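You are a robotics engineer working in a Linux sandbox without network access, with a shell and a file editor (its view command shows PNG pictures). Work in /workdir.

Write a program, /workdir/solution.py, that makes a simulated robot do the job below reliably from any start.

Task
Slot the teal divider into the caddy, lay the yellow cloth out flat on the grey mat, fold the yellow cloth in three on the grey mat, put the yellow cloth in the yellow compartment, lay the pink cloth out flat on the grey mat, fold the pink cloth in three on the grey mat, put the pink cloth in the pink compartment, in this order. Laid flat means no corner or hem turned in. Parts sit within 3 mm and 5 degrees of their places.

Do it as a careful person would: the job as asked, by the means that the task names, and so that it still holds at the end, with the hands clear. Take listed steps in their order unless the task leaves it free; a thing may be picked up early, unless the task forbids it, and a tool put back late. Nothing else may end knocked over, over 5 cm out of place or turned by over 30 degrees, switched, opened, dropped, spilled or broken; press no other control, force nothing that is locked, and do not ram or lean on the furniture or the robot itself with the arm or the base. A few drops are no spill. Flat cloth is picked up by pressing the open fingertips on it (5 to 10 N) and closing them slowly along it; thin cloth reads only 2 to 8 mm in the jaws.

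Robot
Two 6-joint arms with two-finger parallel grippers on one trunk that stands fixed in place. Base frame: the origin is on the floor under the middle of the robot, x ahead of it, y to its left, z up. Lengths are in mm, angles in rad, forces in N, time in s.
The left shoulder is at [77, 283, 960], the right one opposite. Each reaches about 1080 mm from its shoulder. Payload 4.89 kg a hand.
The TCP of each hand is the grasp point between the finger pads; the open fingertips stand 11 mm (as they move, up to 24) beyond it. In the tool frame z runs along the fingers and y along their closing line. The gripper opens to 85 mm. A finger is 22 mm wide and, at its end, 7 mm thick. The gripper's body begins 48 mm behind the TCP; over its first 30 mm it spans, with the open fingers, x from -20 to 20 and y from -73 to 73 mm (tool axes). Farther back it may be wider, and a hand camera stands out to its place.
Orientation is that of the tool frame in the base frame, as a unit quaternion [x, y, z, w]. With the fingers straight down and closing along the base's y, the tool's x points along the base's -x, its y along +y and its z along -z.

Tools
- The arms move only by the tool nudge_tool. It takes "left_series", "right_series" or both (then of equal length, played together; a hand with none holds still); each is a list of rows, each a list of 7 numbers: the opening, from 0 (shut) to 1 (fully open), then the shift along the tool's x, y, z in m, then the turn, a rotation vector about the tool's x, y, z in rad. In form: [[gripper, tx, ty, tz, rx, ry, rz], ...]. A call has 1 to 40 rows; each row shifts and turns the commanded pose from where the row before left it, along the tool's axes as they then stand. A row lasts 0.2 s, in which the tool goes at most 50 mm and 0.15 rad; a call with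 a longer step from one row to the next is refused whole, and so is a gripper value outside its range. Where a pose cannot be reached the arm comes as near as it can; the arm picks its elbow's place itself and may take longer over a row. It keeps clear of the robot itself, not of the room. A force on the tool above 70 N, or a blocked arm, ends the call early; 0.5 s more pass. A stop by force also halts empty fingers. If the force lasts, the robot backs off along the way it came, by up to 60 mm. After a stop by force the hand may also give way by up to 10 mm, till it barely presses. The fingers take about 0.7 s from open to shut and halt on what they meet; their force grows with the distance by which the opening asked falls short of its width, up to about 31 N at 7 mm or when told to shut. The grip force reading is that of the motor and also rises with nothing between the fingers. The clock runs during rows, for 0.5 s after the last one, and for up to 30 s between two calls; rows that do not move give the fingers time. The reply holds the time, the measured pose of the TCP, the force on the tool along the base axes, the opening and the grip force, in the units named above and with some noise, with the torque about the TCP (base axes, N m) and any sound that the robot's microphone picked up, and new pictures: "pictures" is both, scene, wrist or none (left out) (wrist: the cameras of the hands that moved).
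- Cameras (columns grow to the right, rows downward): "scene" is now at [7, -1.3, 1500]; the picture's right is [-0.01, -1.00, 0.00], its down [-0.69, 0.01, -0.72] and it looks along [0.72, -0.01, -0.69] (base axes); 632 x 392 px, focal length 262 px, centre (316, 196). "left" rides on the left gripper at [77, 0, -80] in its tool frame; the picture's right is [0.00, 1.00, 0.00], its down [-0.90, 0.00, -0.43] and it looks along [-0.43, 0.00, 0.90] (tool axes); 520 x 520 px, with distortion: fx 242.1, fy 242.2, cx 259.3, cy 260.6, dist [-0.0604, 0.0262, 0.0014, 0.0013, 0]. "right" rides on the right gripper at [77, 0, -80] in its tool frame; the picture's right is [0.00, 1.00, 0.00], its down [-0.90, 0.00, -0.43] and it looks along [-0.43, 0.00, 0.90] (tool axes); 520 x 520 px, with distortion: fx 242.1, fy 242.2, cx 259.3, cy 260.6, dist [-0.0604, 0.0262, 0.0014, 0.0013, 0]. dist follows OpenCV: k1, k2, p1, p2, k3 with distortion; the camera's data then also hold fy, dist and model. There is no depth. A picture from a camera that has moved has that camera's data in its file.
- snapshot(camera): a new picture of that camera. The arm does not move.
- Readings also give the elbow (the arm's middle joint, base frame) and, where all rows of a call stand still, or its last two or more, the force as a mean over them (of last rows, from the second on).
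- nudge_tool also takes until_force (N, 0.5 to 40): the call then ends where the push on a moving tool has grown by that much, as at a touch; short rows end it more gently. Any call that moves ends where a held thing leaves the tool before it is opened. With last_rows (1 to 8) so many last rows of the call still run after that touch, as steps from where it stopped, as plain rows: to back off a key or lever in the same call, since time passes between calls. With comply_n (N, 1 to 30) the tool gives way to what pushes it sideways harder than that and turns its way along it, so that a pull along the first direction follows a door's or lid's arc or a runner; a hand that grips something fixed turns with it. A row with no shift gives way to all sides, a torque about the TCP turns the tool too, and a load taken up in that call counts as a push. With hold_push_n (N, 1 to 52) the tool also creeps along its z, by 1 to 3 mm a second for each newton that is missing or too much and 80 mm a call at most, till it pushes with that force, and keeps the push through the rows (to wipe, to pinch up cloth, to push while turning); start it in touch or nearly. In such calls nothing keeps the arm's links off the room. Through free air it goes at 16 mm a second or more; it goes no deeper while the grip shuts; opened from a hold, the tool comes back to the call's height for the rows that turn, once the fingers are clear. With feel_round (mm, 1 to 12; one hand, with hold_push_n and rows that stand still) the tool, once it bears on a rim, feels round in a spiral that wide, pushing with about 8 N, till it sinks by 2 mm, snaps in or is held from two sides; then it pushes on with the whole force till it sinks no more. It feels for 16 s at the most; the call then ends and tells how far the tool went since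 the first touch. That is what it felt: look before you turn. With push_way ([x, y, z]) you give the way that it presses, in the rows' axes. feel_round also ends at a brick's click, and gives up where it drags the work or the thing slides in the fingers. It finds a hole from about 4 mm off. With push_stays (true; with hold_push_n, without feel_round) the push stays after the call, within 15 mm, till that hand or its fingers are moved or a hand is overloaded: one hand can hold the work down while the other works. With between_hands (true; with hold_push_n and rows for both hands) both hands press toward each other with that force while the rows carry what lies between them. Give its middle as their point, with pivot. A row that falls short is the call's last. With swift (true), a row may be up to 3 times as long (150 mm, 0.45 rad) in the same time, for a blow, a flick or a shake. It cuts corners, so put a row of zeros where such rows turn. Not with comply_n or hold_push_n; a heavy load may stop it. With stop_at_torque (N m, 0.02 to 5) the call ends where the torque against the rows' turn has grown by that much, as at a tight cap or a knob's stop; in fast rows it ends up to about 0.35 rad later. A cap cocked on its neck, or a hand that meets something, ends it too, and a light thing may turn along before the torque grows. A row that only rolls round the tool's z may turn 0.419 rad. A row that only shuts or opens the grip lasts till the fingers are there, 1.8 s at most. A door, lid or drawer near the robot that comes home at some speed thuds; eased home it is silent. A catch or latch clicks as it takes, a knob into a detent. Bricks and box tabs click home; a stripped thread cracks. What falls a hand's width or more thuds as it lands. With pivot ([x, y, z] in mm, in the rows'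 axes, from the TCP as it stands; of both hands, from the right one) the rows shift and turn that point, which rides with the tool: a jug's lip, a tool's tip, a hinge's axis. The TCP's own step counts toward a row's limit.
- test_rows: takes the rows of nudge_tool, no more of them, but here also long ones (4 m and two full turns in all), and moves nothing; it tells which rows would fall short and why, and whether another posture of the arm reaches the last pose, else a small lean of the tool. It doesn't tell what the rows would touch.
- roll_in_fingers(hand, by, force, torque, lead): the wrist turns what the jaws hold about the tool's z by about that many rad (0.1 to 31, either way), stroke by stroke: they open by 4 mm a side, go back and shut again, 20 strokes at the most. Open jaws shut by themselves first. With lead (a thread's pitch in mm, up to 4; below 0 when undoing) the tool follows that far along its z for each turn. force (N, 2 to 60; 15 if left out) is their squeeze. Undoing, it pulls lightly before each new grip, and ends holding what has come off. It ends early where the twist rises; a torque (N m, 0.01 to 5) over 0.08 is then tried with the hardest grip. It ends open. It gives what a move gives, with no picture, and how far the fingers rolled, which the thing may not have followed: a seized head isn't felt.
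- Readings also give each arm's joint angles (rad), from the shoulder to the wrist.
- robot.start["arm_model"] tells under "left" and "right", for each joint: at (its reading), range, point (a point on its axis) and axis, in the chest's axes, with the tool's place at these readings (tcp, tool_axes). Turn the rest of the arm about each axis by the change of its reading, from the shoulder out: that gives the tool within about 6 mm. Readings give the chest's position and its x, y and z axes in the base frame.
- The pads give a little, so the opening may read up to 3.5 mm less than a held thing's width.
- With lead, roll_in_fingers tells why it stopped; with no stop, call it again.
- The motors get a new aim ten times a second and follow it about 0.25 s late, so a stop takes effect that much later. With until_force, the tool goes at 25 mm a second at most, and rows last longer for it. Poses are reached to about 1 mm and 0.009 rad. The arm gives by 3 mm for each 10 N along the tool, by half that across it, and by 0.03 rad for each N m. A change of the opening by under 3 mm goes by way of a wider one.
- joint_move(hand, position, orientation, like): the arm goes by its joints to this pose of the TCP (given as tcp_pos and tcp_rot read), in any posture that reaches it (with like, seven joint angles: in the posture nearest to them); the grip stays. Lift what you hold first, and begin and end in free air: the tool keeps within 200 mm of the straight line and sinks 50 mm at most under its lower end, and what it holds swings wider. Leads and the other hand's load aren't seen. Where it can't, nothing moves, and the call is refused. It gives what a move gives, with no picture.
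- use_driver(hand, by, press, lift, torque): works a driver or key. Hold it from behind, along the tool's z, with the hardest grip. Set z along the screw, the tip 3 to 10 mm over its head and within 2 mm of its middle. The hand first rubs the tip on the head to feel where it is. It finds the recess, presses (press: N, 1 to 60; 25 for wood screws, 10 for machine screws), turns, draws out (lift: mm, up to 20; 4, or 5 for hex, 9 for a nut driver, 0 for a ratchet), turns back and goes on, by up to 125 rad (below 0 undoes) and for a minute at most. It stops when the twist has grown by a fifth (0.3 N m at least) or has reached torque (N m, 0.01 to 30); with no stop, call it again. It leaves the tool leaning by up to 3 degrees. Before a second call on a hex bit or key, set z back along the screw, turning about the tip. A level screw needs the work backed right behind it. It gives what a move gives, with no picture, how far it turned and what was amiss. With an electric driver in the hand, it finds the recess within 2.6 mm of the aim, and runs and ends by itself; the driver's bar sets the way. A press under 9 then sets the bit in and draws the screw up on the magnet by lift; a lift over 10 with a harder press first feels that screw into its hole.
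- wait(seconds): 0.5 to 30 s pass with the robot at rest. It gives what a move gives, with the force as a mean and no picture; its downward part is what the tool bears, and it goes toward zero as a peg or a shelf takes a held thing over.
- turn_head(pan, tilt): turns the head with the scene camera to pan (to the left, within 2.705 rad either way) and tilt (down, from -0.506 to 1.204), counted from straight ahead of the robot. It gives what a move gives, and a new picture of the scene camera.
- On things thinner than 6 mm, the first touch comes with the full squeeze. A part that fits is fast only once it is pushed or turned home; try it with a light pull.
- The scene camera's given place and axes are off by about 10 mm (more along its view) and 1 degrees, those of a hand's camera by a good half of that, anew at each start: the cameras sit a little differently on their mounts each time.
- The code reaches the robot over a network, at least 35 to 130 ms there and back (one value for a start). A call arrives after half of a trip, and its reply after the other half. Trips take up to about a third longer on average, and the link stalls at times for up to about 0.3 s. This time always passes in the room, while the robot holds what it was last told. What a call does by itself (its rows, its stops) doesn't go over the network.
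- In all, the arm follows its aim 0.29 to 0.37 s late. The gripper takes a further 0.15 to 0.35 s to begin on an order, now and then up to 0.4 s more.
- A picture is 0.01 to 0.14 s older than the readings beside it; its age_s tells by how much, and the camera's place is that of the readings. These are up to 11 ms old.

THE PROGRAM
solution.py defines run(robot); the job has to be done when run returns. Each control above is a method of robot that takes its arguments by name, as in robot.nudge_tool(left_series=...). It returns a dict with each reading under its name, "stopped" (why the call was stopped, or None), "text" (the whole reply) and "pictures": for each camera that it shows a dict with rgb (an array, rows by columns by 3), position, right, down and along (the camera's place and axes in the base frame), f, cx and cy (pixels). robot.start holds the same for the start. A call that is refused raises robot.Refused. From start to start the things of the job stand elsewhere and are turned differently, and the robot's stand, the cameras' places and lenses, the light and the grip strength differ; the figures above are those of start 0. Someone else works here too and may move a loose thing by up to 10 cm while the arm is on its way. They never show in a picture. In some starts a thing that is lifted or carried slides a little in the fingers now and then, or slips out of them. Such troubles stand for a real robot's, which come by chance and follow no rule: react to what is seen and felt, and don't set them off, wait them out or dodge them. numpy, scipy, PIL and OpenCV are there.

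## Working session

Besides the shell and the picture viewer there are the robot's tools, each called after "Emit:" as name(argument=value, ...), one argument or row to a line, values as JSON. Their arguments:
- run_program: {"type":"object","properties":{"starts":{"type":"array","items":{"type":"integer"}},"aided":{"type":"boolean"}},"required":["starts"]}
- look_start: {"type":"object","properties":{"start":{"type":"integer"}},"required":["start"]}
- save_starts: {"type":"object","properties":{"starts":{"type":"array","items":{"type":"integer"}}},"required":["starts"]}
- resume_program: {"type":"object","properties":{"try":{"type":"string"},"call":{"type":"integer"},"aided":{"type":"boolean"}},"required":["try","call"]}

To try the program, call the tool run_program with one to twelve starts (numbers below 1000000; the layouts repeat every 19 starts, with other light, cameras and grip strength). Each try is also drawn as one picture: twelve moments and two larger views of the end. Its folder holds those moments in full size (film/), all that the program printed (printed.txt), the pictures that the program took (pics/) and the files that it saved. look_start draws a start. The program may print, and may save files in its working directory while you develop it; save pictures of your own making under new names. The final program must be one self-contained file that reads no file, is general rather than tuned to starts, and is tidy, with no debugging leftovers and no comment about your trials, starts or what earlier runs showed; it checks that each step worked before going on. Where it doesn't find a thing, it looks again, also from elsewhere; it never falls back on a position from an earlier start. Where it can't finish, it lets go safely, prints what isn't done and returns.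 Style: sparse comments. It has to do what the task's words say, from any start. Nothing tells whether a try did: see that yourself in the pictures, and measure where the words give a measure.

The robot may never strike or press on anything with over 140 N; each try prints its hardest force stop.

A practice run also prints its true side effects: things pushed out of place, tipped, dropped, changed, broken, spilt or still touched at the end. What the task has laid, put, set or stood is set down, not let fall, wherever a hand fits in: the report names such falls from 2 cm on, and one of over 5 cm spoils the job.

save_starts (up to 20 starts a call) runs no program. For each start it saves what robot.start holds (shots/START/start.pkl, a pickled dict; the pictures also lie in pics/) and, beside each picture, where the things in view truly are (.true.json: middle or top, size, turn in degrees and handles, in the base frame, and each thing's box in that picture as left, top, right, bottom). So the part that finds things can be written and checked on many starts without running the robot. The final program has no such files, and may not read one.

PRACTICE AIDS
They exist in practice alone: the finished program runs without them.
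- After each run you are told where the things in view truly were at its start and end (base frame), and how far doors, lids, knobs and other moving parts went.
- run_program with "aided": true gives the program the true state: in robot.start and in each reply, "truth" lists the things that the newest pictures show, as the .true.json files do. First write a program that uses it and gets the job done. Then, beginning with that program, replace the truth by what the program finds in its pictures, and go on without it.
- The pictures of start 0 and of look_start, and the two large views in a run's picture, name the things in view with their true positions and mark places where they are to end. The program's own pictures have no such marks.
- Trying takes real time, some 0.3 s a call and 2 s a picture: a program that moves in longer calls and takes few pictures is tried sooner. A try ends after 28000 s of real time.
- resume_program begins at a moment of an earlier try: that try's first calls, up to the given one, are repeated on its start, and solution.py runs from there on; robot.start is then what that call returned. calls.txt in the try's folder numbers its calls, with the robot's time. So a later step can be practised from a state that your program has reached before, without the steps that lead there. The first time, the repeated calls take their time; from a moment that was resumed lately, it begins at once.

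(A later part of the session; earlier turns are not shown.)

View /workdir/v/last.png

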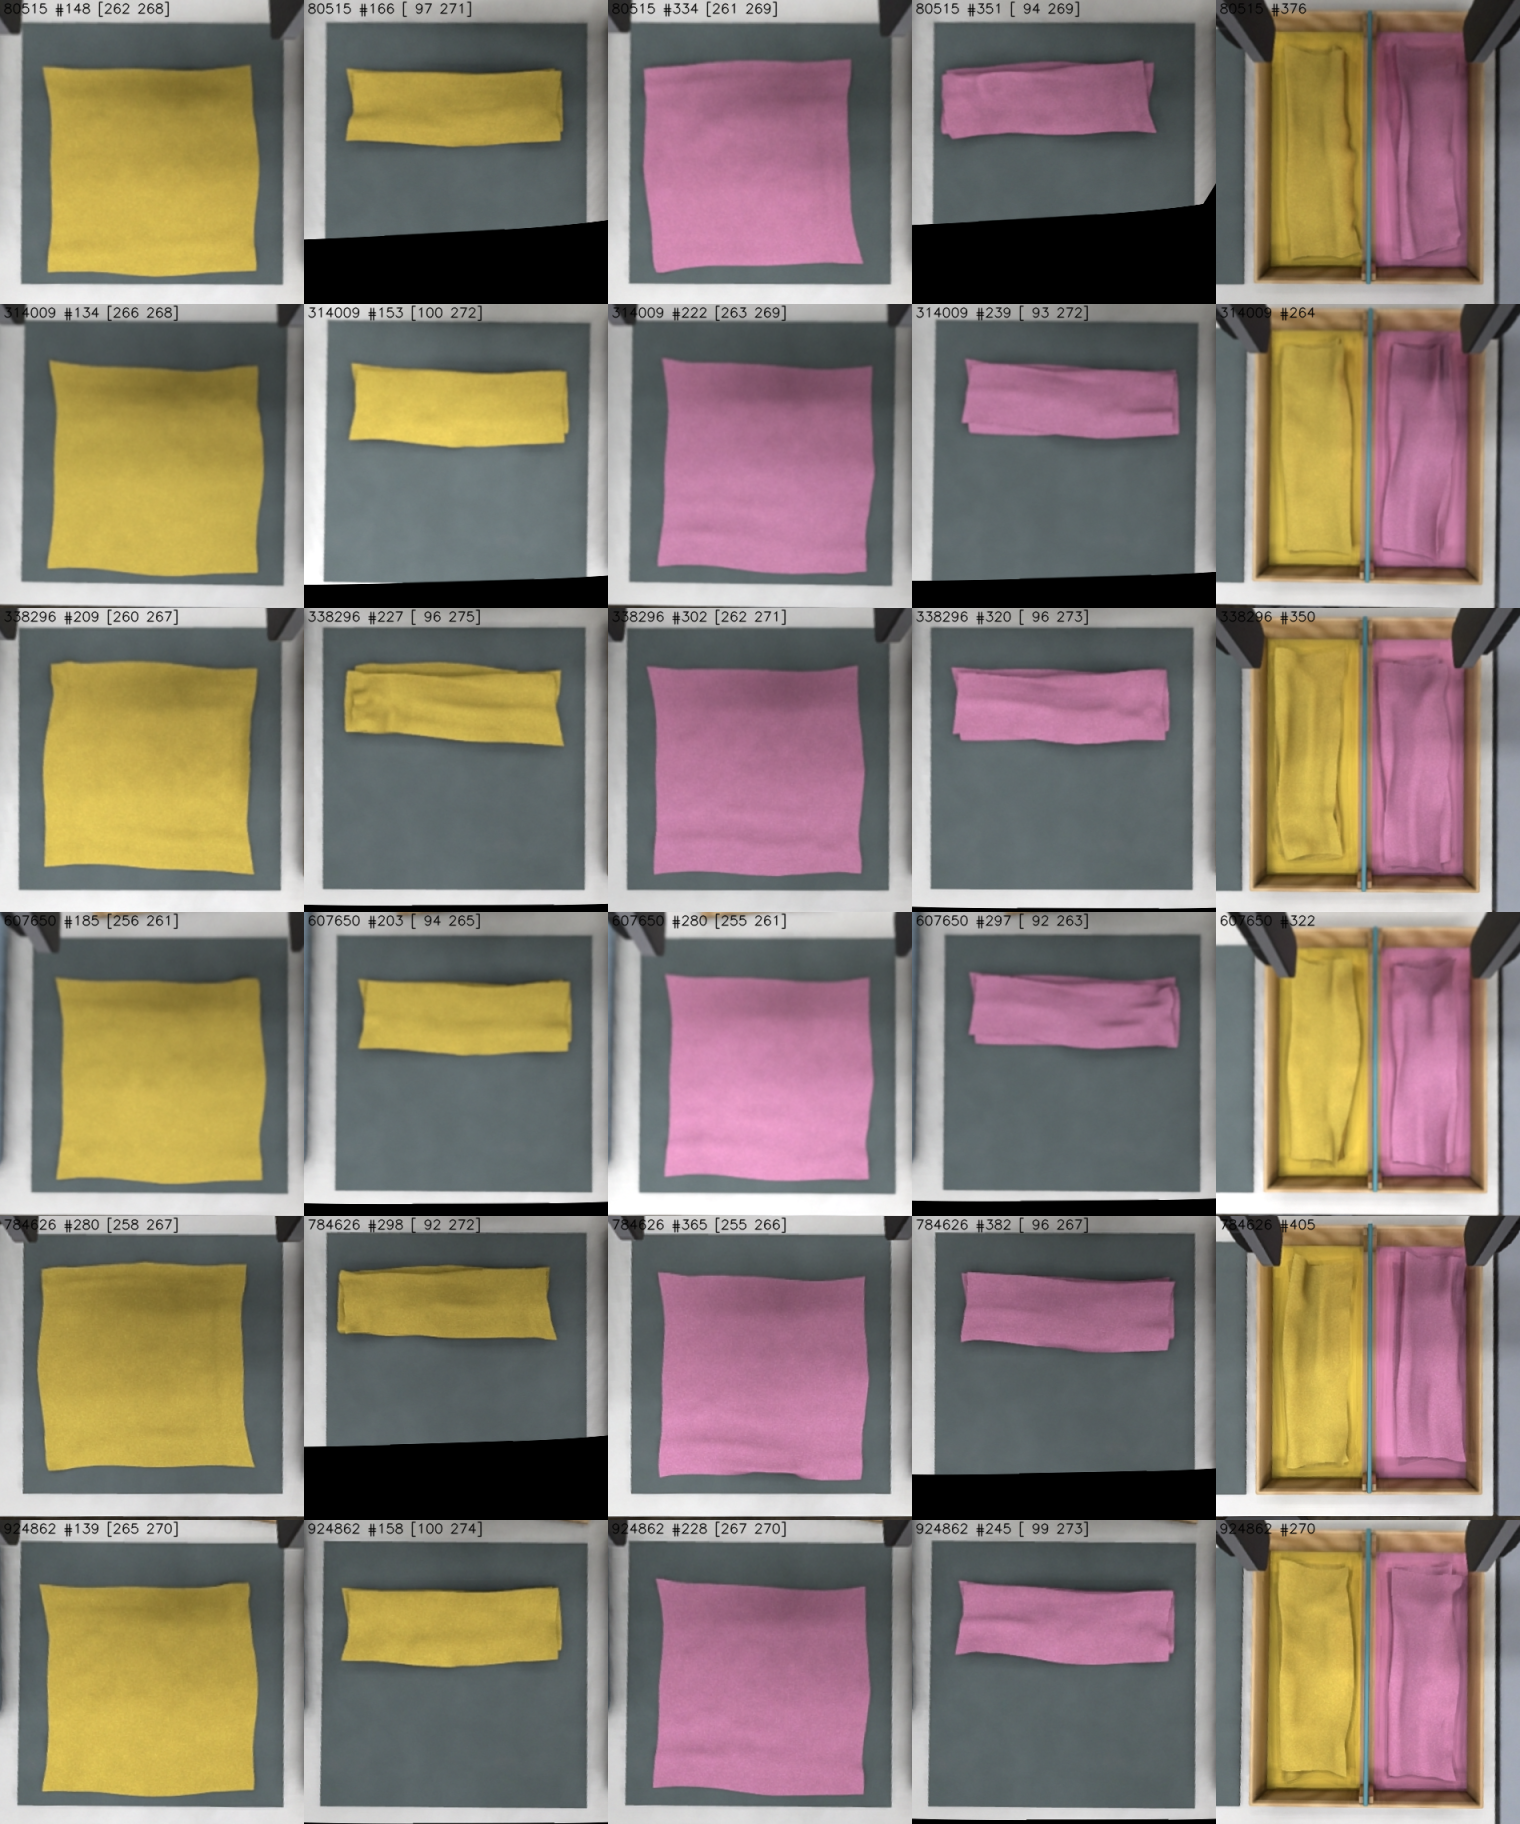

